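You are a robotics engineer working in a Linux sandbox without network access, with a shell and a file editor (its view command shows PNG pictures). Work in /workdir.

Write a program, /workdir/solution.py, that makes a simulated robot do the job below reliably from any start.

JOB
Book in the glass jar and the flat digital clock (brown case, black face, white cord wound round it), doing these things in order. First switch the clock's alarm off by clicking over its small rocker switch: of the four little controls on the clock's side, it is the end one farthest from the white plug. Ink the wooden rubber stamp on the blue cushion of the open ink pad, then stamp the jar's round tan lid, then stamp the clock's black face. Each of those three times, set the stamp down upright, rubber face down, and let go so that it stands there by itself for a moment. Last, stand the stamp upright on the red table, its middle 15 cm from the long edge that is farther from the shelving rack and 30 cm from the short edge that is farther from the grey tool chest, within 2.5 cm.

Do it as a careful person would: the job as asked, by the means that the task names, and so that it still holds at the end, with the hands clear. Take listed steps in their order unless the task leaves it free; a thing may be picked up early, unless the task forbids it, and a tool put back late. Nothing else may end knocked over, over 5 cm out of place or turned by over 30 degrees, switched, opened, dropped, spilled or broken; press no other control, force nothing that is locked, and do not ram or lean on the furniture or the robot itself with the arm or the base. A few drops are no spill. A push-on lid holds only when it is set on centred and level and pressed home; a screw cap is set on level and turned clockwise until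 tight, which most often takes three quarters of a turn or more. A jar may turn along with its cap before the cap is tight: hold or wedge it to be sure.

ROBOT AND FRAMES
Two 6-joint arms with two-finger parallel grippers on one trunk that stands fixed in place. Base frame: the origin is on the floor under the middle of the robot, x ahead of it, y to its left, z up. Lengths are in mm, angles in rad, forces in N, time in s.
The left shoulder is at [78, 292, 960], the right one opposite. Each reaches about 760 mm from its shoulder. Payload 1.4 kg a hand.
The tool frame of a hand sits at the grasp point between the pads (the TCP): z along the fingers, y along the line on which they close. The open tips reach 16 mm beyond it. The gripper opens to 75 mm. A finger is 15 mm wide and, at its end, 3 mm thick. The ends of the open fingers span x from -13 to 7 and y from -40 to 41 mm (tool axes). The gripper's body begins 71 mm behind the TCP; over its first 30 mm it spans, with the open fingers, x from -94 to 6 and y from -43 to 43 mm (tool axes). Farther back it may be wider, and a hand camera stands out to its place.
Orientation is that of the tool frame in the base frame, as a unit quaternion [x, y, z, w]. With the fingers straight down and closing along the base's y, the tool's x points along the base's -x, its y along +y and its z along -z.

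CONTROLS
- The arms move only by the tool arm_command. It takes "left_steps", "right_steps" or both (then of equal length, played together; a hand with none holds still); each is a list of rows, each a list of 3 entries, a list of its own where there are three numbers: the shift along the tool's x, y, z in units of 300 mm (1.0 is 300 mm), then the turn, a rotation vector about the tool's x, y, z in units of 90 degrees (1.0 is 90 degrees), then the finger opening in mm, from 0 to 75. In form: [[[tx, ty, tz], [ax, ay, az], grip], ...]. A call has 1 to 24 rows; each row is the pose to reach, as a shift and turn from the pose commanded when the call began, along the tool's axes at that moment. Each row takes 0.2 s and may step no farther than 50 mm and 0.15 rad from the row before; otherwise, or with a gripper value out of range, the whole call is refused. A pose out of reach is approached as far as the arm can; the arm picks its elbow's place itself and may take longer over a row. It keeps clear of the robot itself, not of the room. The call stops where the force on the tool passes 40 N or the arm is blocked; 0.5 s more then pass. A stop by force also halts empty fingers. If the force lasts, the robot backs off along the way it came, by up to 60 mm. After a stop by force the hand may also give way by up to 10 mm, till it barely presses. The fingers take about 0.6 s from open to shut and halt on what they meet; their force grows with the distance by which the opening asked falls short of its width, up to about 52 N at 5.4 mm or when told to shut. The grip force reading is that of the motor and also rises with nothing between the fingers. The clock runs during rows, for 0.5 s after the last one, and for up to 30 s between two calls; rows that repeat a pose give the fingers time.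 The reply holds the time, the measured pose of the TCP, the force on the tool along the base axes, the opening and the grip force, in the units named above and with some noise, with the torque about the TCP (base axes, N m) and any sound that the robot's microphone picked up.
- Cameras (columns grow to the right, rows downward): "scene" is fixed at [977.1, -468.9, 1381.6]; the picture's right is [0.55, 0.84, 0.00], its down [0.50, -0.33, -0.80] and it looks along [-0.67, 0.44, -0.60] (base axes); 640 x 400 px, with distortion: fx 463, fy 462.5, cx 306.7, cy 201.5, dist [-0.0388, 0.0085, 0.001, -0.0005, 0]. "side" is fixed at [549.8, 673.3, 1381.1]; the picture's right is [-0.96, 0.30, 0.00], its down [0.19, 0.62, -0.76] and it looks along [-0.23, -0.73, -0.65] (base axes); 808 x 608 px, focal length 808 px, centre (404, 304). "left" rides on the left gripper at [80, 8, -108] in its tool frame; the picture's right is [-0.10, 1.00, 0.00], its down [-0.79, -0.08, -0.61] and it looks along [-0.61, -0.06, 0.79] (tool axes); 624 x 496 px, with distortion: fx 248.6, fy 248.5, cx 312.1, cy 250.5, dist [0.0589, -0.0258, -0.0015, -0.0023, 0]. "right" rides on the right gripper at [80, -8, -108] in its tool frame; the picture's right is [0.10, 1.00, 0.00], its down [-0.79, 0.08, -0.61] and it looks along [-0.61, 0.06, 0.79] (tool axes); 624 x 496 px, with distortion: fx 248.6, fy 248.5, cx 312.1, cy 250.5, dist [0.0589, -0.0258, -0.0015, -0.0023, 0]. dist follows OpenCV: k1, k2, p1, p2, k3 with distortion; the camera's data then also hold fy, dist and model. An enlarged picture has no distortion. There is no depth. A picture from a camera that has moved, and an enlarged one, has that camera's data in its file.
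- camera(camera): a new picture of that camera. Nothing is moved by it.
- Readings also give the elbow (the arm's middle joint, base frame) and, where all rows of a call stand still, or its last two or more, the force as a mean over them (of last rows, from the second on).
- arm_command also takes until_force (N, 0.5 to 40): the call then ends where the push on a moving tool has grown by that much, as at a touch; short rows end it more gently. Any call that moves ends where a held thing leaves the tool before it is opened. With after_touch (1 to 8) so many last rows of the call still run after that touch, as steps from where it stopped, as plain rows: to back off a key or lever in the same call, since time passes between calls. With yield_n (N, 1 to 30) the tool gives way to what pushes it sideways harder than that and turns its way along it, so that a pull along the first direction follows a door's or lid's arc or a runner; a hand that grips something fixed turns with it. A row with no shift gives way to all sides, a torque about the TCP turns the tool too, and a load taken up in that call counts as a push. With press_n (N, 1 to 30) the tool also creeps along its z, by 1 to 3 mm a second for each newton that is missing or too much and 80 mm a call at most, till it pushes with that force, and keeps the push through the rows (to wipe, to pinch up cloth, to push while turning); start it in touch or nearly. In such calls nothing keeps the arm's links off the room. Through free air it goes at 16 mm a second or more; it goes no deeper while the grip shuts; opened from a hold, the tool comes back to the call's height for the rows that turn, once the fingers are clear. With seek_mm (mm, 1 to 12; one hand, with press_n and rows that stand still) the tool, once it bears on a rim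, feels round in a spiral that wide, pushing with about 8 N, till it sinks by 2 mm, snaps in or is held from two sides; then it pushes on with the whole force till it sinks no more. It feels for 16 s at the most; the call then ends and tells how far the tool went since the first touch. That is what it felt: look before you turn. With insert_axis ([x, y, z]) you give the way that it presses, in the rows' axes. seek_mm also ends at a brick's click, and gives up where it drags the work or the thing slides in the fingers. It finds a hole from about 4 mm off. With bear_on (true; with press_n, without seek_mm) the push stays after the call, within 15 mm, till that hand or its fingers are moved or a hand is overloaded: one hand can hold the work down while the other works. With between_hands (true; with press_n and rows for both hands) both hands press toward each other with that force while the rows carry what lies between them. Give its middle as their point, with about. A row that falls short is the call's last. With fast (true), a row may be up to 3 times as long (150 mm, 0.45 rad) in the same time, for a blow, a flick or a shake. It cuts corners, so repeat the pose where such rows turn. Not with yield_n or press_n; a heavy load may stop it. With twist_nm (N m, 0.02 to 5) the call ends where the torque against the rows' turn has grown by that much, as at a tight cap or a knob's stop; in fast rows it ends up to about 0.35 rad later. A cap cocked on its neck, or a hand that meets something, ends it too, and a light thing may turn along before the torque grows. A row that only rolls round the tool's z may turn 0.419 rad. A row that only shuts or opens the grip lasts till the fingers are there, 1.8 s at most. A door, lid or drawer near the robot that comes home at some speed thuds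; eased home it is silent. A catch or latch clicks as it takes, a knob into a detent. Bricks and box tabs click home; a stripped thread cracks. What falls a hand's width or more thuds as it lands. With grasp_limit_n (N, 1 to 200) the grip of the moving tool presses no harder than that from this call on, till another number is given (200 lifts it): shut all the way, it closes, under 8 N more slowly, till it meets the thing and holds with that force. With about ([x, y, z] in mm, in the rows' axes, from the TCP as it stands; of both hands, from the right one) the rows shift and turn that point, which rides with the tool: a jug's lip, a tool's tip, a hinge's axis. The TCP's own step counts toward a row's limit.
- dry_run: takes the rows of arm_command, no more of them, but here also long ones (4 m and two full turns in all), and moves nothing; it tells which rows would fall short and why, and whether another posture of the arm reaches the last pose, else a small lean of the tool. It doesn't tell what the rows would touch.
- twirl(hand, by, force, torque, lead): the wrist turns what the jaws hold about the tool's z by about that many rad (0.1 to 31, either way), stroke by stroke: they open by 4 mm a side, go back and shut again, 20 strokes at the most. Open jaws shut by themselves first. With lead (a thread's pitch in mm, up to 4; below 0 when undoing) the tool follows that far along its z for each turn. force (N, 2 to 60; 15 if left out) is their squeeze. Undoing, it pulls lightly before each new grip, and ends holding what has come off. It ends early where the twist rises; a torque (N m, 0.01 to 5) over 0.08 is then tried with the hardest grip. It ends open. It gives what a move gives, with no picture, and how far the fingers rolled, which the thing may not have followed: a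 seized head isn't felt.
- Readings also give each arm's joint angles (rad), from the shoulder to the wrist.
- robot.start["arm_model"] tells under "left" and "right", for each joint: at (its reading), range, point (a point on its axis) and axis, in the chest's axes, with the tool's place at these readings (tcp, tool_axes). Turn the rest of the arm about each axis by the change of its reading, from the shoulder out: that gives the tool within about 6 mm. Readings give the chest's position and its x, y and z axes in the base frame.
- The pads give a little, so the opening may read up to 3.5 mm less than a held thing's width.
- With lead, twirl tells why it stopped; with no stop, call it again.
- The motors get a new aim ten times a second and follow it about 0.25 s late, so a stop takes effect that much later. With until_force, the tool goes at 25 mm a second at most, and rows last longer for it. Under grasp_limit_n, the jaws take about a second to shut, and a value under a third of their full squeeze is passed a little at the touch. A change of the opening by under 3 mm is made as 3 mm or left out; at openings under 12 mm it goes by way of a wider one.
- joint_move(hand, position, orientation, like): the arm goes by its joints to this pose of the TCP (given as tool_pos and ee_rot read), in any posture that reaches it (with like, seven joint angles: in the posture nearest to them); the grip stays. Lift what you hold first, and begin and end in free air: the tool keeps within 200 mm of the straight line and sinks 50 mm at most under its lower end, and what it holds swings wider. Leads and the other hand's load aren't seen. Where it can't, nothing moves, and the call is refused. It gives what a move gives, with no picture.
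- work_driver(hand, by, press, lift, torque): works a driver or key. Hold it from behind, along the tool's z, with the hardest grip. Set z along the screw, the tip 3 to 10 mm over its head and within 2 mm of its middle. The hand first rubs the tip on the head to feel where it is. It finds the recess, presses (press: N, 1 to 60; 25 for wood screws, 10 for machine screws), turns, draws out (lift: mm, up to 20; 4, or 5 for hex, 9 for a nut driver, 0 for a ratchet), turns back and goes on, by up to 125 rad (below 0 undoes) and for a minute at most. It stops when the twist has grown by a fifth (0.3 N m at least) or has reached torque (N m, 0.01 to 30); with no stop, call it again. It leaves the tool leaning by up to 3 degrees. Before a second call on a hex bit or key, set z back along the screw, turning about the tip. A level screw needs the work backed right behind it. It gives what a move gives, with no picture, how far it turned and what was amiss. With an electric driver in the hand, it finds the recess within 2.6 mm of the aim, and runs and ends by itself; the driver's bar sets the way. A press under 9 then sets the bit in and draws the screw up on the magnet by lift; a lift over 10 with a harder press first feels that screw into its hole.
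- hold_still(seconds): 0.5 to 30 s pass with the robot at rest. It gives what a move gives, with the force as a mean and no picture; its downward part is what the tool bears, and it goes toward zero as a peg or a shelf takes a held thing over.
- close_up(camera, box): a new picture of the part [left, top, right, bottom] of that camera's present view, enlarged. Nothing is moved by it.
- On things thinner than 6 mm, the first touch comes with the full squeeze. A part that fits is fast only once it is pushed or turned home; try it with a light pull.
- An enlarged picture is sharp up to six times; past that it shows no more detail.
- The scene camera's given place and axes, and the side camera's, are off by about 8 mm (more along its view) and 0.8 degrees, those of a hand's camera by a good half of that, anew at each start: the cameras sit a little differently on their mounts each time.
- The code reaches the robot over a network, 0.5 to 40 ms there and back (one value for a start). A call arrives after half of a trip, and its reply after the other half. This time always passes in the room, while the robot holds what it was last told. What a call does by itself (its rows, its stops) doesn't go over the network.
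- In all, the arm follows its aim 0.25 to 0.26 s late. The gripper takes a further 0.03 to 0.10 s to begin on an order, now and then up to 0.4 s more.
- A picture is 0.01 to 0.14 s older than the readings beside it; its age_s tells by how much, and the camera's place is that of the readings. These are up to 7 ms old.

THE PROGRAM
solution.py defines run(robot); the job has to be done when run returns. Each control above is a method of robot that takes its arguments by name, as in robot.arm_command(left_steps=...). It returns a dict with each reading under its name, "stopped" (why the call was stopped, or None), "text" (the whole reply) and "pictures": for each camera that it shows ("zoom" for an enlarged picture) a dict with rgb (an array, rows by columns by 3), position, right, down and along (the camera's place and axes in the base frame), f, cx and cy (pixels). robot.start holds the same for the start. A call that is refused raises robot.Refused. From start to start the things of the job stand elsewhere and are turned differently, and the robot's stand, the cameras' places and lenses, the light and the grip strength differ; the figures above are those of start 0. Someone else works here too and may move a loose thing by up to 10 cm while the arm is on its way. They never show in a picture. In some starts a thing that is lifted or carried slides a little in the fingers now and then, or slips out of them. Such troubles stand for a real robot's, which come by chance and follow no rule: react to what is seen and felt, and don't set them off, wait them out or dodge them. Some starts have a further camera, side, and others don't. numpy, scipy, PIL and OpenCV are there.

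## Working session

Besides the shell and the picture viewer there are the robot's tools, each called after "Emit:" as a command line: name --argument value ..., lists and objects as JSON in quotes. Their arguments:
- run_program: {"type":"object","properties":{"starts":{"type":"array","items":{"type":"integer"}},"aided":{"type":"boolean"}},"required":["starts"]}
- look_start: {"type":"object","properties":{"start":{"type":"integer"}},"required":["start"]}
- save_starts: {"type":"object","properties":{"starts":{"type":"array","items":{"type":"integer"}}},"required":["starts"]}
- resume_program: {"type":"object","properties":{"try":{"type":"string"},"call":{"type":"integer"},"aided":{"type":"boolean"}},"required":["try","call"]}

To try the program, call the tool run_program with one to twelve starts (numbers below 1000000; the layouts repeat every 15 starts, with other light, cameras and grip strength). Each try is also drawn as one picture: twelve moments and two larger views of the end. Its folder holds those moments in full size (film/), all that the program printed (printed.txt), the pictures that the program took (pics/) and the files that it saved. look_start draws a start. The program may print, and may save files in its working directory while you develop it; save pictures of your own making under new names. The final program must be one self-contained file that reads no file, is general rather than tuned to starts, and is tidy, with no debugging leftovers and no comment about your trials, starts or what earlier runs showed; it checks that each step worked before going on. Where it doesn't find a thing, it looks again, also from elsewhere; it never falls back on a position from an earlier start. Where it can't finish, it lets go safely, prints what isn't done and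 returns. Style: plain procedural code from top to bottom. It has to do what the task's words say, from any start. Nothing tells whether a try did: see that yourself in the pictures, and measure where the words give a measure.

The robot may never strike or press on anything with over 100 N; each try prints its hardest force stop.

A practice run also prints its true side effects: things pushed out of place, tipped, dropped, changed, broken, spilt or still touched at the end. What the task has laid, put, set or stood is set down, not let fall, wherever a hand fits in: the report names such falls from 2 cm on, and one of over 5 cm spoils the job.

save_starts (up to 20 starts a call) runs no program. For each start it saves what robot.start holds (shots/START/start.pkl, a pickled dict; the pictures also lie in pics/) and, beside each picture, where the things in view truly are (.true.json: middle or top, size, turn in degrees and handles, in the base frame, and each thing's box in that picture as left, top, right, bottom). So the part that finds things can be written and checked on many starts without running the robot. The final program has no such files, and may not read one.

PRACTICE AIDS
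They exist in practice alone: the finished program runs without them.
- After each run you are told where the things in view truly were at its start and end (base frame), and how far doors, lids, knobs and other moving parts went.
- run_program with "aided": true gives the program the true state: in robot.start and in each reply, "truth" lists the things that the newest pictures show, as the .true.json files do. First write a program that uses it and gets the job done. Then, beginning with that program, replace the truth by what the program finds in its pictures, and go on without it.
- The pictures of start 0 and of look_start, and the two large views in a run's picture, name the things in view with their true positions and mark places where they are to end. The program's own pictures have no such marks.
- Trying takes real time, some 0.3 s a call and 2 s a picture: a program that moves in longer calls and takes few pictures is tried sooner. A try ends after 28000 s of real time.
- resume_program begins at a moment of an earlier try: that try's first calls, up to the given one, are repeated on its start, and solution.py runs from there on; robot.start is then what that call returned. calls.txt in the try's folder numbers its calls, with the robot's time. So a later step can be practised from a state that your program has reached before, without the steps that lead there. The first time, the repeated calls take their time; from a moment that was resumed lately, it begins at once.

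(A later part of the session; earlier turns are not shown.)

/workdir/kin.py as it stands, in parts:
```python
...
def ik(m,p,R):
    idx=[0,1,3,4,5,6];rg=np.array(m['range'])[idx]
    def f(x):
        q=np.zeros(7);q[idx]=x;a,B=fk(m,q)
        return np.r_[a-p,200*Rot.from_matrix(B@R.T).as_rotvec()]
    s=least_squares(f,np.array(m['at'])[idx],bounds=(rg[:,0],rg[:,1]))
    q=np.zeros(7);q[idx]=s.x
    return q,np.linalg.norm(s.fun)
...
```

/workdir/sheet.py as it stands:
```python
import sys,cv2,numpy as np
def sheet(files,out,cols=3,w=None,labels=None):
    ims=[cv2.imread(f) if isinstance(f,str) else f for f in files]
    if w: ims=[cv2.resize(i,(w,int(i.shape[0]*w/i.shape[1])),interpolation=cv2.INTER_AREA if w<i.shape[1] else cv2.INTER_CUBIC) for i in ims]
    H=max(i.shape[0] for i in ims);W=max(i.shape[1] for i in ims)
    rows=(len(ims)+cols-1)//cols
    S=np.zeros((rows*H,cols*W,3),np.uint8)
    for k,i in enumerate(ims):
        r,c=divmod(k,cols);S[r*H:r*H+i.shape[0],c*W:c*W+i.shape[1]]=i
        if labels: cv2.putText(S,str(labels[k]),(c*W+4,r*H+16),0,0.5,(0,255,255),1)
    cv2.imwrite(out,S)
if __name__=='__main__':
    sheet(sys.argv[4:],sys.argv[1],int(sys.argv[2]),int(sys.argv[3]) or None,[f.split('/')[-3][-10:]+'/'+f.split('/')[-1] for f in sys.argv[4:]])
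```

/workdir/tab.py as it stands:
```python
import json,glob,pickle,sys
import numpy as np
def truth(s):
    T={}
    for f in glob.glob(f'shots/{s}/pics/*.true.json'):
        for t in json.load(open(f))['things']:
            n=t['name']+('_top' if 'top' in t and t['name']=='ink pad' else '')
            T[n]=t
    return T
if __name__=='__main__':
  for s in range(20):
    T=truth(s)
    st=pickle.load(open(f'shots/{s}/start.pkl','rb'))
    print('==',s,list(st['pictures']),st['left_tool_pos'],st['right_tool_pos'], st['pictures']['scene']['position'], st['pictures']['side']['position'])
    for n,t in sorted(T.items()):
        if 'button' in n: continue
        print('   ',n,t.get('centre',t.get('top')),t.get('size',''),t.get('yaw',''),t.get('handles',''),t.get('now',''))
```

Emit:
run_program --starts '[0,4,12]' --aided true

```text
start 0: the program ran to its end; ended at 45 s after 56 calls; force stops 0; side effects: none; picture: runs/003_start0/film.png
truly, at the start (base frame, mm): alarm switch middle [469.0, -100.0, 786.0], turned to 12.0 degrees (shut -12.0, open 12.0); rubber stamp middle [495.0, 142.0, 799.0], turned -135.0 degrees; ink pad top [367.0, 229.0, 774.0], turned -163.0 degrees; lid middle [608.0, 170.0, 837.0], turned -135.0 degrees; digital clock middle [586.0, -161.0, 785.0], turned -135.0 degrees; red table top [1115.0, 386.0, 760.0], turned -135.0 degrees; ink pad middle [377.0, 194.0, 768.0], turned -163.0 degrees; frosted glass jar middle [608.0, 170.0, 797.0], turned -135.0 degrees; minute button middle [513.0, -58.0, 786.0], slid to -0.0 (shut 0.0, open 2.0); hour button middle [537.0, -34.0, 786.0], slid to -0.0 (shut 0.0, open 2.0); alarm set button middle [493.0, -78.0, 786.0], slid to -0.0 (shut 0.0, open 2.0); clock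 plug middle [544.0, -62.0, 814.0], turned -42.0 degrees; number 6 strip outlet middle [616.0, 7.0, 789.0], slid to -0.0 (shut 0.0, open 0.0)
truly, at the end (base frame, mm): alarm switch middle [469.0, -100.0, 786.0], turned to 12.0 degrees (shut -12.0, open 12.0); rubber stamp middle [495.0, 142.0, 799.0], turned -135.0 degrees; ink pad top [367.0, 229.0, 774.0], turned -163.0 degrees; lid middle [608.0, 170.0, 837.0], turned -135.0 degrees; digital clock middle [586.0, -161.0, 785.0], turned -135.0 degrees; red table top [1115.0, 386.0, 760.0], turned -135.0 degrees; alarm set button middle [493.0, -78.0, 786.0], slid to -0.0 (shut 0.0, open 2.0); minute button middle [513.0, -58.0, 786.0], slid to -0.0 (shut 0.0, open 2.0); clock plug middle [544.0, -62.0, 814.0], turned -42.0 degrees; clock cord middle [562.0, -140.0, 792.0]; ink pad middle [377.0, 194.0, 768.0], turned -163.0 degrees; hour button middle [537.0, -34.0, 786.0], slid to -0.0 (shut 0.0, open 2.0); number 6 strip outlet middle [616.0, 7.0, 789.0], slid to -0.0 (shut 0.0, open 0.0); flash rate dial middle [684.0, -149.0, 838.0], turned to 0.0 degrees (shut 0.0, open 270.0); number 3 strip outlet middle [663.0, -28.0, 789.0], slid to -0.0 (shut 0.0, open 0.0); strobe switch middle [717.0, -178.0, 840.0], turned to -12.0 degrees (shut -12.0, open 12.0)
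truly, parts that move: alarm switch turns from -12 (shut) to 12 (open) degrees: 12 at the start, 12 to 12 on the way, 12 at the end; minute button slides from 0 (shut) to 2 (open) mm: -0 at the start, -0 to -0 on the way, -0 at the end; hour button slides from 0 (shut) to 2 (open) mm: -0 at the start, -0 to -0 on the way, -0 at the end; alarm set button slides from 0 (shut) to 2 (open) mm: -0 at the start, -0 to -0 on the way, -0 at the end; number 6 strip outlet slides from 0 (shut) to 0 (open) mm: -0 at the start, -0 to -0 on the way, -0 at the end; number 5 strip outlet slides from 0 (shut) to 0 (open) mm: -0 at the start, -0 to -0 on the way, -0 at the end; number 4 strip outlet slides from 0 (shut) to 0 (open) mm: -0 at the start, -0 to -0 on the way, -0 at the end; number 3 strip outlet slides from 0 (shut) to 0 (open) mm: -0 at the start, -0 to -0 on the way, -0 at the end
e
left [ 450.   60. 1100.] ERR [-94.3  71.6 -49.2] [-0.7 -0.3 13.1] [-4.2, 2.1, -4.1] None False
left [350. 150. 950.] ERR [-110.7   44.1  -48.6] [-0.3  0.2 12.5] [3.9, -2.8, 1.0] None False
left [350. 150. 950.] ERR [-110.7   44.8  -48. ] [ 7.  18.6 12.6] [2.4, 0.3, 1.3] None True
left [400. 170. 900.] ERR [-160.9   25.5    0.4] [ 6.  18.9  6.4] [1.0, -1.0, 1.7] None True
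left [440. 160. 880.] ERR [-167.8   31.5   -9.9] [ 5.5 18.4  6.3] [-2.4, 1.6, 0.6] None False
left [380. 200. 900.] ERR [-162.9   24.8    6.5] [ 6.3 19.1  5.6] [0.0, -1.1, -1.7] None False
left [380. 200. 900.] ERR [-160.6   24.     8. ] [ 5.9 18.6  6.2] [1.8, -0.1, 0.2] None False
left [500. 180. 950.] ERR [-151.4   36.4  -37. ] [ 6.1 19.   5.7] [-2.5, 0.0, 0.2] None False
left [560. 170. 930.] ERR [-160.1   42.9  -53.5] [ 5.7 19.4  6.1] [-0.2, 0.2, 1.7] None False
left [480.  50. 950.] ERR [-135.4   34.3  -41.2] [ 5.6 18.1  6.2] [-0.5, 1.9, -0.7] None False
left [400. -20. 900.] ERR [-139.7   30.6  -21.6] [ 5.8 18.3  6.1] [1.3, 0.2, 2.2] None False
left [420. -50. 850.] ERR [-155.5   35.1  -25.4] [ 5.4 18.4  6.3] [0.5, 1.6, 1.1] None False
left [400. 200. 920.] ERR [-155.2   22.2    2.4] [ 5.8 18.4  6.2] [2.9, -1.8, 1.1] None False
left [300. 220. 900.] ERR [-56.    2.2  23.3] [ 6.1 18.3  8.1] [0.7, -0.8, 0.8] None True
left [350. 150. 950.] ERR [-36.6  10.6  -8.5] [ 6.2 18.8  9. ] [-1.8, 2.0, -1.5] None False
left [ 300.  300. 1050.] ERR [-12.8 -47.6 -15.2] [ 2.9  8.9 -0.1] [-2.0, 0.4, -2.8] None True
right [ 380. -150. 1050.] ERR [ -43.4 -130.8  -20.5] [ -0.2  -0.9 -11.7] [-2.9, -0.3, -2.3] None True
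right [ 450. -100. 1080.] ERR [-106.4 -176.8  -48. ] [ -1.6   3.3 -13.6] [-4.3, -1.8, -1.8] None True
right [400. -50. 950.] ERR [ -96.  -172.4  -47.1] [ -1.9   3.8 -13.8] [5.3, 0.2, 1.3] None False
right [400.   0. 900.] ERR [ -88.4 -173.5  -47.5] [ -1.7   3.4 -13.8] [2.4, -1.3, 2.1] None False
right [440.  50. 880.] ERR [ -83.7 -187.8  -53.9] [ -1.9   3.5 -13.5] [-1.9, -1.6, 2.1] None False
right [ 480. -120.  950.] ERR [-116.6 -186.3  -54. ] [ -1.9   3.9 -13.4] [-0.1, 2.5, -2.3] None False
right [ 550. -200.  950.] ERR [-141.1 -197.9  -52.6] [ -1.9   3.7 -13.4] [-2.8, 1.5, -0.5] None False
right [ 600. -200.  900.] ERR [-147.5 -211.7  -52.8] [ -1.5   3.8 -13.3] [-3.8, 0.8, 0.4] None False
right [ 520. -220.  980.] ERR [-138.8 -188.6  -53.4] [ -1.1   4.1 -13.3] [-0.1, 0.4, -2.3] None False
right [400.   0. 950.] ERR [ -88.1 -169.6  -49.9] [ -1.9   3.7 -13.3] [2.3, 0.4, 1.2] None False

start 4: the program ran to its end; ended at 45 s after 56 calls; force stops 0; side effects: none; picture: runs/003_start4/film.png
truly, at the start (base frame, mm): alarm switch middle [434.0, -65.0, 786.0], turned to 12.0 degrees (shut -12.0, open 12.0); rubber stamp middle [460.0, 177.0, 799.0], turned -135.0 degrees; ink pad top [338.0, 154.0, 774.0], turned 45.0 degrees; lid middle [573.0, 205.0, 837.0], turned -135.0 degrees; digital clock middle [551.0, -126.0, 785.0], turned -135.0 degrees; red table top [1079.0, 421.0, 760.0], turned -135.0 degrees; ink pad middle [312.0, 179.0, 768.0], turned 45.0 degrees; frosted glass jar middle [573.0, 205.0, 797.0], turned -135.0 degrees; hour button middle [502.0, 1.0, 786.0], slid to -0.0 (shut 0.0, open 2.0); minute button middle [477.0, -23.0, 786.0], slid to -0.0 (shut 0.0, open 2.0); clock plug middle [509.0, -26.0, 814.0], turned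 -42.0 degrees; alarm set button middle [457.0, -43.0, 786.0], slid to -0.0 (shut 0.0, open 2.0); number 6 strip outlet middle [581.0, 42.0, 789.0], slid to -0.0 (shut 0.0, open 0.0); number 5 strip outlet middle [624.0, 99.0, 789.0], slid to -0.0 (shut 0.0, open 0.0); number 4 strip outlet middle [666.0, 157.0, 789.0], slid to -0.0 (shut 0.0, open 0.0); power strip middle [649.0, 85.0, 779.0], turned -127.0 degrees
truly, at the end (base frame, mm): alarm switch middle [434.0, -65.0, 786.0], turned to 12.0 degrees (shut -12.0, open 12.0); rubber stamp middle [460.0, 177.0, 799.0], turned -135.0 degrees; ink pad top [319.0, 197.0, 774.0], turned 50.0 degrees; lid middle [573.0, 205.0, 837.0], turned -135.0 degrees; digital clock middle [551.0, -126.0, 785.0], turned -135.0 degrees; red table top [1079.0, 421.0, 760.0], turned -135.0 degrees; alarm set button middle [457.0, -43.0, 786.0], slid to -0.0 (shut 0.0, open 2.0); minute button middle [477.0, -23.0, 786.0], slid to -0.0 (shut 0.0, open 2.0); clock cord middle [527.0, -105.0, 792.0]; clock plug middle [509.0, -26.0, 814.0], turned -42.0 degrees; hour button middle [502.0, 1.0, 786.0], slid to -0.0 (shut 0.0, open 2.0); ink pad middle [291.0, 220.0, 768.0], turned 50.0 degrees; flash rate dial middle [649.0, -113.0, 838.0], turned to 0.0 degrees (shut 0.0, open 270.0); number 6 strip outlet middle [581.0, 42.0, 789.0], slid to -0.0 (shut 0.0, open 0.0); strobe switch middle [682.0, -142.0, 840.0], turned to -12.0 degrees (shut -12.0, open 12.0); number 3 strip outlet middle [627.0, 8.0, 789.0], slid to -0.0 (shut 0.0, open 0.0)
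truly, parts that move: alarm switch turns from -12 (shut) to 12 (open) degrees: 12 at the start, 12 to 12 on the way, 12 at the end; hour button slides from 0 (shut) to 2 (open) mm: -0 at the start, -0 to -0 on the way, -0 at the end; minute button slides from 0 (shut) to 2 (open) mm: -0 at the start, -0 to -0 on the way, -0 at the end; alarm set button slides from 0 (shut) to 2 (open) mm: -0 at the start, -0 to -0 on the way, -0 at the end; number 6 strip outlet slides from 0 (shut) to 0 (open) mm: -0 at the start, -0 to -0 on the way, -0 at the end; number 5 strip outlet slides from 0 (shut) to 0 (open) mm: -0 at the start, -0 to -0 on the way, -0 at the end; number 4 strip outlet slides from 0 (shut) to 0 (open) mm: -0 at the start, -0 to -0 on the way, -0 at the end; number 3 strip outlet slides from 0 (shut) to 0 (open) mm: -0 at the start, -0 to -0 on the way, -0 at the end
True
left [ 450.   60. 1100.] ERR [-74.5  91.6 -46.4] [-0.5 -0.6 13.2] [-8.3, 3.8, -6.0] None False
left [350. 150. 950.] ERR [-88.9  65.2 -48.2] [-0.  -0.2 12.6] [1.4, -2.2, 2.5] None False
left [350. 150. 950.] ERR [-89.1  66.  -48.7] [ 5.3 14.7 12.9] [2.4, -0.7, 1.9] None True
left [400. 170. 900.] ERR [-106.7   77.6  -53.4] [ 5.  13.7 12.6] [-0.4, -1.4, 3.0] None False
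left [440. 160. 880.] ERR [-116.8   89.8  -66.3] [ 5.1 14.1 13. ] [-2.5, 0.8, 1.6] None False
left [380. 200. 900.] ERR [-116.5   73.6  -51.7] [ 5.4 14.7 12.5] [1.1, 0.7, -2.2] None False
left [380. 200. 900.] ERR [-114.3   73.6  -48.9] [ 5.3 13.7 13.1] [-2.8, -0.1, -0.4] None False
left [500. 180. 950.] ERR [-106.2   99.9  -81.5] [ 5.4 14.5 12.7] [-3.7, 1.3, 1.3] None False
left [560. 170. 930.] ERR [-112.5  112.7  -94.8] [ 5.2 14.3 12.9] [-2.3, -1.5, 1.7] None False
left [480.  50. 950.] ERR [-76.6 100.  -96.6] [ 5.7 14.4 12.8] [0.8, -0.1, -1.1] None False
left [400. -20. 900.] ERR [-67.5  83.7 -74.7] [ 5.2 13.6 12.8] [-1.2, 0.7, 1.8] None False
left [420. -50. 850.] ERR [-82.4 102.8 -68.7] [ 6.9 14.8 13.3] [-9.4, 10.4, 22.3] None False
left [400. 200. 920.] ERR [-107.2   76.1  -52.9] [ 5.4 13.5 13. ] [2.2, -1.4, 0.2] None False
left [300. 220. 900.] ERR [-28.7  56.9 -31.1] [ 5.6 13.5 14.7] [3.0, 0.4, 1.4] None True
left [350. 150. 950.] ERR [ -4.8  69.9 -55.4] [ 5.2 13.3 14.9] [-3.0, 1.7, -1.4] None False
left [ 300.  300. 1050.] ERR [-13.2  43.  -29.8] [ 5.4 13.5 13.8] [-2.9, -0.6, -2.0] None False
right [ 380. -150. 1050.] ERR [ -42.6 -125.4  -21.3] [ -0.   -0.5 -11.6] [-3.2, -1.7, -2.9] None True
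right [ 450. -100. 1080.] ERR [-102.9 -171.5  -49. ] [ -1.6   3.4 -13.4] [-2.9, -1.0, -2.3] None True
right [400. -50. 950.] ERR [ -96.3 -162.6  -47.6] [ -1.8   4.1 -13.4] [3.7, -0.9, 1.6] None False
right [400.   0. 900.] ERR [ -87.3 -165.2  -46.7] [ -1.5   3.5 -13.5] [0.0, -1.2, 2.8] None False
right [440.  50. 880.] ERR [ -83.5 -180.3  -55.3] [ -2.    3.9 -13.6] [-3.2, -2.4, 1.2] None False
right [ 480. -120.  950.] ERR [-118.5 -178.9  -53.6] [ -1.6   4.1 -13.8] [-0.1, 1.9, -2.5] None False
right [ 550. -200.  950.] ERR [-141.5 -190.8  -52.5] [ -1.7   4.1 -13.7] [-3.0, 3.2, -1.3] None False
right [ 600. -200.  900.] ERR [-146.2 -205.   -54.3] [ -1.7   3.9 -13.2] [-3.7, 0.5, 0.9] None False
right [ 520. -220.  980.] ERR [-138.9 -181.7  -54.7] [ -1.1   4.1 -13.3] [-0.1, 1.2, -2.9] None False
right [400.   0. 950.] ERR [ -84.2 -164.2  -47. ] [ -1.7   3.5 -13.6] [-0.3, 0.8, 2.4] None False

start 12: the program ran to its end; ended at 44 s after 56 calls; force stops 0; side effects: none; picture: runs/003_start12/film.png
truly, at the start (base frame, mm): alarm switch middle [469.0, -100.0, 786.0], turned to 12.0 degrees (shut -12.0, open 12.0); rubber stamp middle [495.0, 142.0, 799.0], turned -135.0 degrees; ink pad top [373.0, 109.0, 774.0], turned -161.0 degrees; lid middle [608.0, 170.0, 837.0], turned -135.0 degrees; digital clock middle [586.0, -161.0, 785.0], turned -135.0 degrees; red table top [1115.0, 386.0, 760.0], turned -135.0 degrees; ink pad middle [385.0, 75.0, 768.0], turned -161.0 degrees; frosted glass jar middle [608.0, 170.0, 797.0], turned -135.0 degrees; alarm set button middle [493.0, -78.0, 786.0], slid to -0.0 (shut 0.0, open 2.0); clock plug middle [544.0, -62.0, 814.0], turned -42.0 degrees; number 6 strip outlet middle [616.0, 7.0, 789.0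], slid to -0.0 (shut 0.0, open 0.0)
truly, at the end (base frame, mm): alarm switch middle [469.0, -100.0, 786.0], turned to 12.0 degrees (shut -12.0, open 12.0); rubber stamp middle [495.0, 142.0, 799.0], turned -135.0 degrees; ink pad top [389.0, 131.0, 774.0], turned -169.0 degrees; lid middle [608.0, 170.0, 837.0], turned -135.0 degrees; digital clock middle [586.0, -161.0, 785.0], turned -135.0 degrees; red table top [1115.0, 386.0, 760.0], turned -135.0 degrees; alarm set button middle [493.0, -78.0, 786.0], slid to -0.0 (shut 0.0, open 2.0); minute button middle [513.0, -58.0, 786.0], slid to -0.0 (shut 0.0, open 2.0); clock plug middle [544.0, -62.0, 814.0], turned -42.0 degrees; clock cord middle [562.0, -140.0, 792.0]; hour button middle [537.0, -34.0, 786.0], slid to -0.0 (shut 0.0, open 2.0); ink pad middle [396.0, 95.0, 768.0], turned -169.0 degrees; number 6 strip outlet middle [616.0, 7.0, 789.0], slid to -0.0 (shut 0.0, open 0.0); flash rate dial middle [684.0, -149.0, 838.0], turned to 0.0 degrees (shut 0.0, open 270.0); number 3 strip outlet middle [663.0, -28.0, 789.0], slid to -0.0 (shut 0.0, open 0.0); strobe switch middle [717.0, -178.0, 840.0], turned to -12.0 degrees (shut -12.0, open 12.0)
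truly, parts that move: alarm switch turns from -12 (shut) to 12 (open) degrees: 12 at the start, 12 to 12 on the way, 12 at the end; alarm set button slides from 0 (shut) to 2 (open) mm: -0 at the start, -0 to -0 on the way, -0 at the end; number 6 strip outlet slides from 0 (shut) to 0 (open) mm: -0 at the start, -0 to -0 on the way, -0 at the end; hour button slides from 0 (shut) to 2 (open) mm: -0 at the start, -0 to -0 on the way, -0 at the end; number 5 strip outlet slides from 0 (shut) to 0 (open) mm: -0 at the start, -0 to -0 on the way, -0 at the end; minute button slides from 0 (shut) to 2 (open) mm: -0 at the start, -0 to -0 on the way, -0 at the end; number 3 strip outlet slides from 0 (shut) to 0 (open) mm: -0 at the start, -0 to -0 on the way, -0 at the end; number 4 strip outlet slides from 0 (shut) to 0 (open) mm: -0 at the start, -0 to -0 on the way, -0 at the end
 True
left [ 450.   60. 1100.] ERR [-91.4  67.1 -45. ] [-0.3 -0.5 11. ] [-3.6, 2.5, -3.2] None False
left [350. 150. 950.] ERR [-102.6   42.3  -47.2] [-0.6 -0.4 10.8] [2.6, 0.2, 1.5] None False
left [350. 150. 950.] ERR [-103.8   43.   -46.9] [ 6.1 14.9 10.5] [3.0, 0.6, 1.2] None True
left [400. 170. 900.] ERR [-122.1   54.2  -54. ] [ 5.8 14.7 10.7] [-2.9, 1.7, 0.3] None False
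left [440. 160. 880.] ERR [-132.9   66.   -65.8] [ 6.  15.2 10.7] [-1.8, 0.7, 0.7] None False
left [380. 200. 900.] ERR [-128.2   51.2  -49.5] [ 5.8 15.1 10.4] [0.5, 0.7, -1.8] None False
left [380. 200. 900.] ERR [-126.1   50.5  -46.2] [ 6.  14.4 10.8] [-0.1, -1.5, 0.1] None False
left [500. 180. 950.] ERR [-119.6   71.3  -81.4] [ 6.  15.2 10.2] [-2.0, 1.1, -0.3] None False
left [560. 170. 930.] ERR [-126.6   85.2  -95.3] [ 6.  15.3 10.8] [-1.8, -0.9, 2.3] None False
left [480.  50. 950.] ERR [-92.6  71.1 -89.6] [ 5.8 14.4 10.9] [-0.4, 0.8, -1.0] None False
left [400. -20. 900.] ERR [-88.4  61.3 -76.1] [ 5.8 14.5 10.7] [0.9, 0.3, 2.1] None False
left [420. -50. 850.] ERR [-100.8   73.2  -84.1] [ 6.1 14.9 11. ] [-2.3, 3.3, 2.2] None False
left [400. 200. 920.] ERR [-117.2   51.6  -51.1] [ 5.6 14.  10.8] [1.4, -1.8, 0.2] None False
left [300. 220. 900.] ERR [-31.9  32.  -28.8] [ 5.6 14.1 12.6] [2.1, 1.5, 0.4] None True
left [350. 150. 950.] ERR [-15.2  46.9 -55.9] [ 6.3 14.9 13.1] [-4.7, 2.1, -1.0] None False
left [ 300.  300. 1050.] ERR [-12.8  14.6 -31.8] [ 5.5 13.7 11.6] [-5.7, -0.2, -4.0] None True
right [ 380. -150. 1050.] ERR [ -48.6 -131.   -19.2] [ -0.   -0.8 -11.6] [-2.8, -0.8, -1.0] None True
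right [ 450. -100. 1080.] ERR [-109.9 -177.2  -47.5] [ -1.7   3.6 -13.4] [-3.7, -1.2, -2.1] None True
right [400. -50. 950.] ERR [-102.6 -169.5  -44.6] [ -1.7   3.6 -13.4] [3.9, 3.4, 2.8] None False
right [400.   0. 900.] ERR [ -93.  -171.2  -45.3] [ -1.4   3.3 -13.3] [0.7, -0.9, 3.1] None False
right [440.  50. 880.] ERR [ -88.9 -185.6  -52.9] [ -1.8   3.7 -13.3] [-2.4, -2.7, 1.3] None False
right [ 480. -120.  950.] ERR [-124.3 -186.8  -53.5] [ -1.7   4.2 -13.4] [-1.9, 1.6, -2.8] None False
right [ 550. -200.  950.] ERR [-146.3 -197.5  -52.3] [ -1.7   3.9 -13.3] [-3.4, 2.3, 0.2] None False
right [ 600. -200.  900.] ERR [-150.5 -211.4  -54.5] [ -1.8   3.9 -13. ] [-3.8, 0.7, 0.6] None False
right [ 520. -220.  980.] ERR [-144.7 -186.6  -52.2] [ -1.3   3.9 -13. ] [2.3, -1.5, -1.6] None False
right [400.   0. 950.] ERR [ -92.7 -171.5  -49.3] [ -1.9   3.9 -13.3] [2.4, 0.2, 0.3] None False
```

```bash
cd /workdir
cat > solution.py <<'E'
import numpy as np, pickle, cv2, time
from scipy.spatial.transform import Rotation as Rot
def pose(r,h): return np.array(r[h+'_tool_pos']),Rot.from_quat(r[h+'_ee_rot']).as_matrix()
def tool(az,tilt):
    az,tilt=np.radians([az,tilt])
    f=np.array([np.cos(az),np.sin(az),0]);z=f*np.sin(tilt)+np.array([0,0,-np.cos(tilt)])
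    y=np.array([-np.sin(az),np.cos(az),0])
    return np.column_stack([np.cross(y,z),y,z])
def run(robot):
    r=robot.start
    cmd={h:pose(r,h) for h in ('left','right')}
    log=[];f=open('out.txt','w')
    def go(h,p,R,g):
        nonlocal r
        p=np.array(p,float)
        p0,R0=cmd[h]
        t=R0.T@(p-p0);a=Rot.from_matrix(R0.T@R).as_rotvec()
        n=min(int(max(np.linalg.norm(t)/30,np.linalg.norm(a)/0.1,1))+1,23)
        rows=[[list(t*k/n/300),list(a*k/n/(np.pi/2)),g] for k in range(1,n+1)]
        r=robot.arm_command(**{h+'_steps':rows+rows[-1:]})
        cmd[h]=(p,R)
        p1,R1=pose(r,h)
        print(h,p,'ERR',(p1-p).round(1),np.degrees(Rot.from_matrix(R1@R.T).as_rotvec()).round(1),r[h+'_wrist_force'],r['stopped'],'reach' in r['text'],file=f,flush=True)
        if 'reach' in r['text']: cmd[h]=(p1,R1)
    def snap(h):
        z=robot.camera(camera=h)
        log.append((h,{k:v for k,v in r.items() if k!='pictures'},z))
    def rad(h,p,t,da=0):
        return tool(np.degrees(np.arctan2(p[1]-(300 if h=='left' else -300),p[0]-60))+da,t)
    for p,t,da,g in [((300,170,1030),0,0,75),((400,120,1000),5,0,0),((430,80,1000),15,0,0),((350,150,950),20,0,75),((350,150,950),45,0,75),((400,170,900),45,0,75),((440,160,880),45,0,75),((380,200,900),30,20,75),((380,200,900),30,-20,75),((500,180,950),45,0,75),((560,170,930),50,0,75),((480,50,950),45,0,75),((400,-20,900),45,0,75),((400,-30,850),45,0,0),((400,200,920),45,0,75),((320,220,900),45,0,75),((350,150,950),45,0,75),((300,300,1000),10,0,75)]:
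        go('left',p,rad('left',p,t,da),g);snap('left')
    for p,t,da,g in [((380,-150,1000),5,0,75),((450,-100,1000),20,0,0),((400,-50,950),30,0,75),((400,0,900),45,0,75),((440,50,880),45,0,75),((480,-120,950),45,0,75),((550,-200,950),45,0,75),((600,-200,900),45,0,75),((520,-220,980),25,0,75),((400,0,950),45,0,75)]:
        go('right',p,rad('right',p,t,da),g);snap('right')
    pickle.dump((robot.start,log),open('log.pkl','wb'))
E
python3 - <<'E'
from kin import *
M=pickle.load(open('shots/0/start.pkl','rb'))['arm_model']
def rad(h,p,t,da=0):
    return tool(np.degrees(np.arctan2(p[1]-(300 if h=='left' else -300),p[0]-60))+da,t)
for h,L in (('left',[((300,170,1030),0,0,75),((400,120,1000),5,0,0),((430,80,1000),15,0,0),((350,150,950),20,0,75),((350,150,950),45,0,75),((400,170,900),45,0,75),((440,160,880),45,0,75),((380,200,900),30,20,75),((380,200,900),30,-20,75),((500,180,950),45,0,75),((560,170,930),50,0,75),((480,50,950),45,0,75),((400,-20,900),45,0,75),((400,-30,850),45,0,0),((400,200,920),45,0,75),((320,220,900),45,0,75),((350,150,950),45,0,75),((300,300,1000),10,0,75)]),('right',[((380,-150,1000),5,0,75),((450,-100,1000),20,0,0),((400,-50,950),30,0,75),((400,0,900),45,0,75),((440,50,880),45,0,75),((480,-120,950),45,0,75),((550,-200,950),45,0,75),((600,-200,900),45,0,75),((520,-220,980),25,0,75),((400,0,950),45,0,75)])):
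  for p,t,da,g in L:
    q,e=ik(M[h],np.array(p,float),rad(h,p,t,da))
    if e>0.5 or abs(q[4])>1.4 or q[3]<0.5: print(h,p,t,q.round(2),round(e,1))
E
grep -h "out of reach" runs/003*/printed.txt | head
```

```text
left (300, 170, 1030) 0 [ 0.5   0.19  0.    1.42  1.53  1.57 -0.  ] 0.0
left (400, 120, 1000) 5 [ 0.49  0.57  0.    0.99  1.49  1.57 -0.  ] 0.0
right (380, -150, 1000) 5 [0.44 0.42 0.   1.22 1.41 1.57 0.  ] 0.0
```

```bash
cd /workdir; sed -i 's/((300,170,1030),0,0,75),((400,120,1000),5,0,0)/((300,170,1030),8,0,75),((400,120,1000),12,0,0)/; s/((380,-150,1000),5,0,75)/((380,-150,1000),12,0,75)/' solution.py
```

```text
(no output)
```

Emit:
run_program --starts '[0,4,12]' --aided true

```text
start 0: the program ran to its end; ended at 49 s after 56 calls; force stops 0; side effects: none; picture: runs/004_start0/film.png
truly, at the start (base frame, mm): alarm switch middle [469.0, -100.0, 786.0], turned to 12.0 degrees (shut -12.0, open 12.0); rubber stamp middle [495.0, 142.0, 799.0], turned -135.0 degrees; ink pad top [367.0, 229.0, 774.0], turned -163.0 degrees; lid middle [608.0, 170.0, 837.0], turned -135.0 degrees; digital clock middle [586.0, -161.0, 785.0], turned -135.0 degrees; red table top [1115.0, 386.0, 760.0], turned -135.0 degrees; ink pad middle [377.0, 194.0, 768.0], turned -163.0 degrees; frosted glass jar middle [608.0, 170.0, 797.0], turned -135.0 degrees; minute button middle [513.0, -58.0, 786.0], slid to -0.0 (shut 0.0, open 2.0); hour button middle [537.0, -34.0, 786.0], slid to -0.0 (shut 0.0, open 2.0); alarm set button middle [493.0, -78.0, 786.0], slid to -0.0 (shut 0.0, open 2.0); clock plug middle [544.0, -62.0, 814.0], turned -42.0 degrees; number 6 strip outlet middle [616.0, 7.0, 789.0], slid to -0.0 (shut 0.0, open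 0.0)
truly, at the end (base frame, mm): alarm switch middle [469.0, -100.0, 786.0], turned to 12.0 degrees (shut -12.0, open 12.0); rubber stamp middle [495.0, 142.0, 799.0], turned -135.0 degrees; ink pad top [367.0, 229.0, 774.0], turned -163.0 degrees; lid middle [608.0, 170.0, 837.0], turned -135.0 degrees; digital clock middle [586.0, -161.0, 785.0], turned -135.0 degrees; red table top [1115.0, 386.0, 760.0], turned -135.0 degrees; alarm set button middle [493.0, -78.0, 786.0], slid to -0.0 (shut 0.0, open 2.0); minute button middle [513.0, -58.0, 786.0], slid to -0.0 (shut 0.0, open 2.0); clock plug middle [544.0, -62.0, 814.0], turned -42.0 degrees; hour button middle [537.0, -34.0, 786.0], slid to -0.0 (shut 0.0, open 2.0); ink pad middle [377.0, 194.0, 768.0], turned -163.0 degrees; clock cord middle [562.0, -140.0, 792.0]; number 6 strip outlet middle [616.0, 7.0, 789.0], slid to -0.0 (shut 0.0, open 0.0); number 3 strip outlet middle [663.0, -28.0, 789.0], slid to -0.0 (shut 0.0, open 0.0); number 5 strip outlet middle [659.0, 64.0, 789.0], slid to -0.0 (shut 0.0, open 0.0); frosted glass jar middle [608.0, 170.0, 797.0], turned -135.0 degrees
truly, parts that move: alarm switch turns from -12 (shut) to 12 (open) degrees: 12 at the start, 12 to 12 on the way, 12 at the end; minute button slides from 0 (shut) to 2 (open) mm: -0 at the start, -0 to -0 on the way, -0 at the end; hour button slides from 0 (shut) to 2 (open) mm: -0 at the start, -0 to -0 on the way, -0 at the end; alarm set button slides from 0 (shut) to 2 (open) mm: -0 at the start, -0 to -0 on the way, -0 at the end; number 6 strip outlet slides from 0 (shut) to 0 (open) mm: -0 at the start, -0 to -0 on the way, -0 at the end; number 5 strip outlet slides from 0 (shut) to 0 (open) mm: -0 at the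 start, -0 to -0 on the way, -0 at the end; number 4 strip outlet slides from 0 (shut) to 0 (open) mm: -0 at the start, -0 to -0 on the way, -0 at the end; number 3 strip outlet slides from 0 (shut) to 0 (open) mm: -0 at the start, -0 to -0 on the way, -0 at the end

start 4: the program ran to its end; ended at 47 s after 56 calls; force stops 0; side effects: none; picture: runs/004_start4/film.png
truly, at the start (base frame, mm): alarm switch middle [434.0, -65.0, 786.0], turned to 12.0 degrees (shut -12.0, open 12.0); rubber stamp middle [460.0, 177.0, 799.0], turned -135.0 degrees; ink pad top [338.0, 154.0, 774.0], turned 45.0 degrees; lid middle [573.0, 205.0, 837.0], turned -135.0 degrees; digital clock middle [551.0, -126.0, 785.0], turned -135.0 degrees; red table top [1079.0, 421.0, 760.0], turned -135.0 degrees; ink pad middle [312.0, 179.0, 768.0], turned 45.0 degrees; frosted glass jar middle [573.0, 205.0, 797.0], turned -135.0 degrees; hour button middle [502.0, 1.0, 786.0], slid to -0.0 (shut 0.0, open 2.0); minute button middle [477.0, -23.0, 786.0], slid to -0.0 (shut 0.0, open 2.0); clock plug middle [509.0, -26.0, 814.0], turned -42.0 degrees; alarm set button middle [457.0, -43.0, 786.0], slid to -0.0 (shut 0.0, open 2.0); number 6 strip outlet middle [581.0, 42.0, 789.0], slid to -0.0 (shut 0.0, open 0.0); number 5 strip outlet middle [624.0, 99.0, 789.0], slid to -0.0 (shut 0.0, open 0.0); number 4 strip outlet middle [666.0, 157.0, 789.0], slid to -0.0 (shut 0.0, open 0.0); power strip middle [649.0, 85.0, 779.0], turned -127.0 degrees
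truly, at the end (base frame, mm): alarm switch middle [434.0, -65.0, 786.0], turned to 12.0 degrees (shut -12.0, open 12.0); rubber stamp middle [460.0, 177.0, 799.0], turned -135.0 degrees; ink pad top [338.0, 154.0, 774.0], turned 45.0 degrees; lid middle [573.0, 205.0, 837.0], turned -135.0 degrees; digital clock middle [551.0, -126.0, 785.0], turned -135.0 degrees; red table top [1079.0, 421.0, 760.0], turned -135.0 degrees; clock plug middle [509.0, -26.0, 814.0], turned -42.0 degrees; alarm set button middle [457.0, -43.0, 786.0], slid to -0.0 (shut 0.0, open 2.0); minute button middle [477.0, -23.0, 786.0], slid to -0.0 (shut 0.0, open 2.0); hour button middle [502.0, 1.0, 786.0], slid to -0.0 (shut 0.0, open 2.0); clock cord middle [527.0, -105.0, 792.0]; number 6 strip outlet middle [581.0, 42.0, 789.0], slid to -0.0 (shut 0.0, open 0.0); ink pad middle [312.0, 179.0, 768.0], turned 45.0 degrees; number 3 strip outlet middle [627.0, 8.0, 789.0], slid to -0.0 (shut 0.0, open 0.0); number 5 strip outlet middle [624.0, 99.0, 789.0], slid to -0.0 (shut 0.0, open 0.0); flash rate dial middle [649.0, -113.0, 838.0], turned to 0.0 degrees (shut 0.0, open 270.0)
truly, parts that move: alarm switch turns from -12 (shut) to 12 (open) degrees: 12 at the start, 12 to 12 on the way, 12 at the end; hour button slides from 0 (shut) to 2 (open) mm: -0 at the start, -0 to -0 on the way, -0 at the end; minute button slides from 0 (shut) to 2 (open) mm: -0 at the start, -0 to -0 on the way, -0 at the end; alarm set button slides from 0 (shut) to 2 (open) mm: -0 at the start, -0 to -0 on the way, -0 at the end; number 6 strip outlet slides from 0 (shut) to 0 (open) mm: -0 at the start, -0 to -0 on the way, -0 at the end; number 5 strip outlet slides from 0 (shut) to 0 (open) mm: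 -0 at the start, -0 to -0 on the way, -0 at the end; number 4 strip outlet slides from 0 (shut) to 0 (open) mm: -0 at the start, -0 to -0 on the way, -0 at the end; number 3 strip outlet slides from 0 (shut) to 0 (open) mm: -0 at the start, -0 to -0 on the way, -0 at the end

start 12: the program ran to its end; ended at 47 s after 56 calls; force stops 0; side effects: none; picture: runs/004_start12/film.png
truly, at the start (base frame, mm): alarm switch middle [469.0, -100.0, 786.0], turned to 12.0 degrees (shut -12.0, open 12.0); rubber stamp middle [495.0, 142.0, 799.0], turned -135.0 degrees; ink pad top [373.0, 109.0, 774.0], turned -161.0 degrees; lid middle [608.0, 170.0, 837.0], turned -135.0 degrees; digital clock middle [586.0, -161.0, 785.0], turned -135.0 degrees; red table top [1115.0, 386.0, 760.0], turned -135.0 degrees; ink pad middle [385.0, 75.0, 768.0], turned -161.0 degrees; frosted glass jar middle [608.0, 170.0, 797.0], turned -135.0 degrees; alarm set button middle [493.0, -78.0, 786.0], slid to -0.0 (shut 0.0, open 2.0); clock plug middle [544.0, -62.0, 814.0], turned -42.0 degrees; number 6 strip outlet middle [616.0, 7.0, 789.0], slid to -0.0 (shut 0.0, open 0.0)
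truly, at the end (base frame, mm): alarm switch middle [469.0, -100.0, 786.0], turned to 12.0 degrees (shut -12.0, open 12.0); rubber stamp middle [495.0, 142.0, 799.0], turned -135.0 degrees; ink pad top [373.0, 109.0, 774.0], turned -161.0 degrees; lid middle [608.0, 170.0, 837.0], turned -135.0 degrees; digital clock middle [586.0, -161.0, 785.0], turned -135.0 degrees; red table top [1115.0, 386.0, 760.0], turned -135.0 degrees; alarm set button middle [493.0, -78.0, 786.0], slid to -0.0 (shut 0.0, open 2.0); minute button middle [513.0, -58.0, 786.0], slid to -0.0 (shut 0.0, open 2.0); clock plug middle [544.0, -62.0, 814.0], turned -42.0 degrees; ink pad middle [385.0, 75.0, 768.0], turned -161.0 degrees; hour button middle [537.0, -34.0, 786.0], slid to -0.0 (shut 0.0, open 2.0); clock cord middle [562.0, -140.0, 792.0]; number 6 strip outlet middle [616.0, 7.0, 789.0], slid to -0.0 (shut 0.0, open 0.0); number 3 strip outlet middle [663.0, -28.0, 789.0], slid to -0.0 (shut 0.0, open 0.0); number 5 strip outlet middle [659.0, 64.0, 789.0], slid to -0.0 (shut 0.0, open 0.0); frosted glass jar middle [608.0, 170.0, 797.0], turned -135.0 degrees
truly, parts that move: alarm switch turns from -12 (shut) to 12 (open) degrees: 12 at the start, 12 to 12 on the way, 12 at the end; alarm set button slides from 0 (shut) to 2 (open) mm: -0 at the start, -0 to -0 on the way, -0 at the end; number 6 strip outlet slides from 0 (shut) to 0 (open) mm: -0 at the start, -0 to -0 on the way, -0 at the end; number 5 strip outlet slides from 0 (shut) to 0 (open) mm: -0 at the start, -0 to -0 on the way, -0 at the end; minute button slides from 0 (shut) to 2 (open) mm: -0 at the start, -0 to -0 on the way, -0 at the end; hour button slides from 0 (shut) to 2 (open) mm: -0 at the start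, -0 to -0 on the way, -0 at the end; number 3 strip outlet slides from 0 (shut) to 0 (open) mm: -0 at the start, -0 to -0 on the way, -0 at the end; number 4 strip outlet slides from 0 (shut) to 0 (open) mm: -0 at the start, -0 to -0 on the way, -0 at the end
```

```bash
cd /workdir; cat runs/004_start4/out.txt; python3 sheet.py v/a.png 5 400 $(ls runs/004_start4/pics/*.png | grep -v 000_ | sed -n '1p;2p;3p;4p;5p;6p;7p;10p;11p;12p;13p;14p;16p;19p;20p;22p;23p;24p;25p;26p')
```

```text
left [ 300.  170. 1030.] ERR [ 0.6  0.6 -1.8] [0.3 0.7 0.3] [3.2, -1.3, 1.4] None False
left [ 400.  120. 1000.] ERR [-1.3  0.8  2.1] [-0.3 -0.2  0.1] [-4.2, 2.8, -1.0] None False
left [ 430.   80. 1000.] ERR [0.4 2.4 3. ] [-0.5 -0.6  0.3] [-5.4, 3.3, -3.4] None False
left [350. 150. 950.] ERR [ 0.  -1.8 -1.5] [ 0.4  0.5 -0.2] [3.3, -3.4, 2.4] None False
left [350. 150. 950.] ERR [ 0.  -0.6 -0.3] [0.5 0.4 0.1] [1.9, -1.7, 1.7] None False
left [400. 170. 900.] ERR [-2.9 -1.4  0.1] [ 0.3  0.2 -0.4] [1.7, 0.3, 0.0] None False
left [440. 160. 880.] ERR [-4.4 -0.9 -0.5] [ 0.3  0.1 -0.5] [-2.5, 1.5, 3.0] None False
left [380. 200. 900.] ERR [-2.1 -0.9 -5.1] [ 0.   0.8 -0.6] [-1.0, -0.2, -3.7] None False
left [380. 200. 900.] ERR [-0.1 -1.2  1.2] [-0.  -0.4  0. ] [-1.0, 0.0, 0.0] None False
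left [500. 180. 950.] ERR [-2.4  1.   0.1] [ 0.2  0.2 -0.5] [-5.0, 1.9, -0.8] None False
left [560. 170. 930.] ERR [-3.4 -1.7  0.1] [ 0.4  0.3 -0.3] [-3.9, 1.8, -0.2] None False
left [480.  50. 950.] ERR [-0.7  0.1 -9.4] [0.5 0.8 0. ] [0.0, -0.3, -1.7] None False
left [400. -20. 900.] ERR [ 0.   0.7 -1.8] [0.4 0.5 0.2] [-0.5, 0.4, 0.7] None False
left [400. -30. 850.] ERR [ 1.4 -1.1  6.2] [-0.3 -0.3  0.1] [1.0, 0.7, 3.6] None False
left [400. 200. 920.] ERR [ 2.1 -2.4  0.8] [-0.  -0.1 -0.2] [3.1, -2.1, 0.3] None False
left [320. 220. 900.] ERR [ 2.6 -1.3  1.2] [-0.1 -0.3  0.1] [3.2, -0.6, 0.9] None False
left [350. 150. 950.] ERR [-0.1 -0.3 -0.8] [-0.4 -0.4  0.2] [-2.4, 2.3, -2.1] None False
left [ 300.  300. 1000.] ERR [-0.7 -2.1 -0.5] [-0.2 -0.3 -0. ] [-2.3, -0.5, -1.6] None False
right [ 380. -150. 1000.] ERR [-4.3 -2.1 -0.3] [0.  0.6 0.1] [-3.0, -3.1, -2.5] None False
right [ 450. -100. 1000.] ERR [-3.6 -1.6  1.1] [-0.1  0.4 -0.3] [-3.8, -2.8, -2.1] None False
right [400. -50. 950.] ERR [ 0.2  0.6 -3. ] [-0.2  0.7 -0.1] [4.9, 2.5, 1.2] None False
right [400.   0. 900.] ERR [0.9 0.4 5.4] [ 0.6 -0.1 -0.3] [0.1, 0.4, 2.8] None False
right [440.  50. 880.] ERR [-2.8 -2.9  0.2] [ 0.1  0.  -0.4] [-3.0, -3.5, 0.4] None False
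right [ 480. -120.  950.] ERR [-1.6  1.  -5.8] [-0.4  0.6  0.2] [1.9, 0.3, -2.0] None False
right [ 550. -200.  950.] ERR [-4.3  0.9  0.5] [-0.  -0.2  0.3] [-4.6, -0.2, -0.4] None False
right [ 600. -200.  900.] ERR [-5.5  1.8 -0.4] [-0.2  0.7  0.3] [-5.7, -0.4, -0.5] None False
right [ 520. -220.  980.] ERR [-0.8  2.2 -8.4] [-0.4  0.7  0.5] [2.7, 0.3, -0.5] None False
right [400.   0. 950.] ERR [ 0.1  0.  -1.2] [-0.1  0.5 -0.1] [3.9, 3.2, 1.4] None False
```

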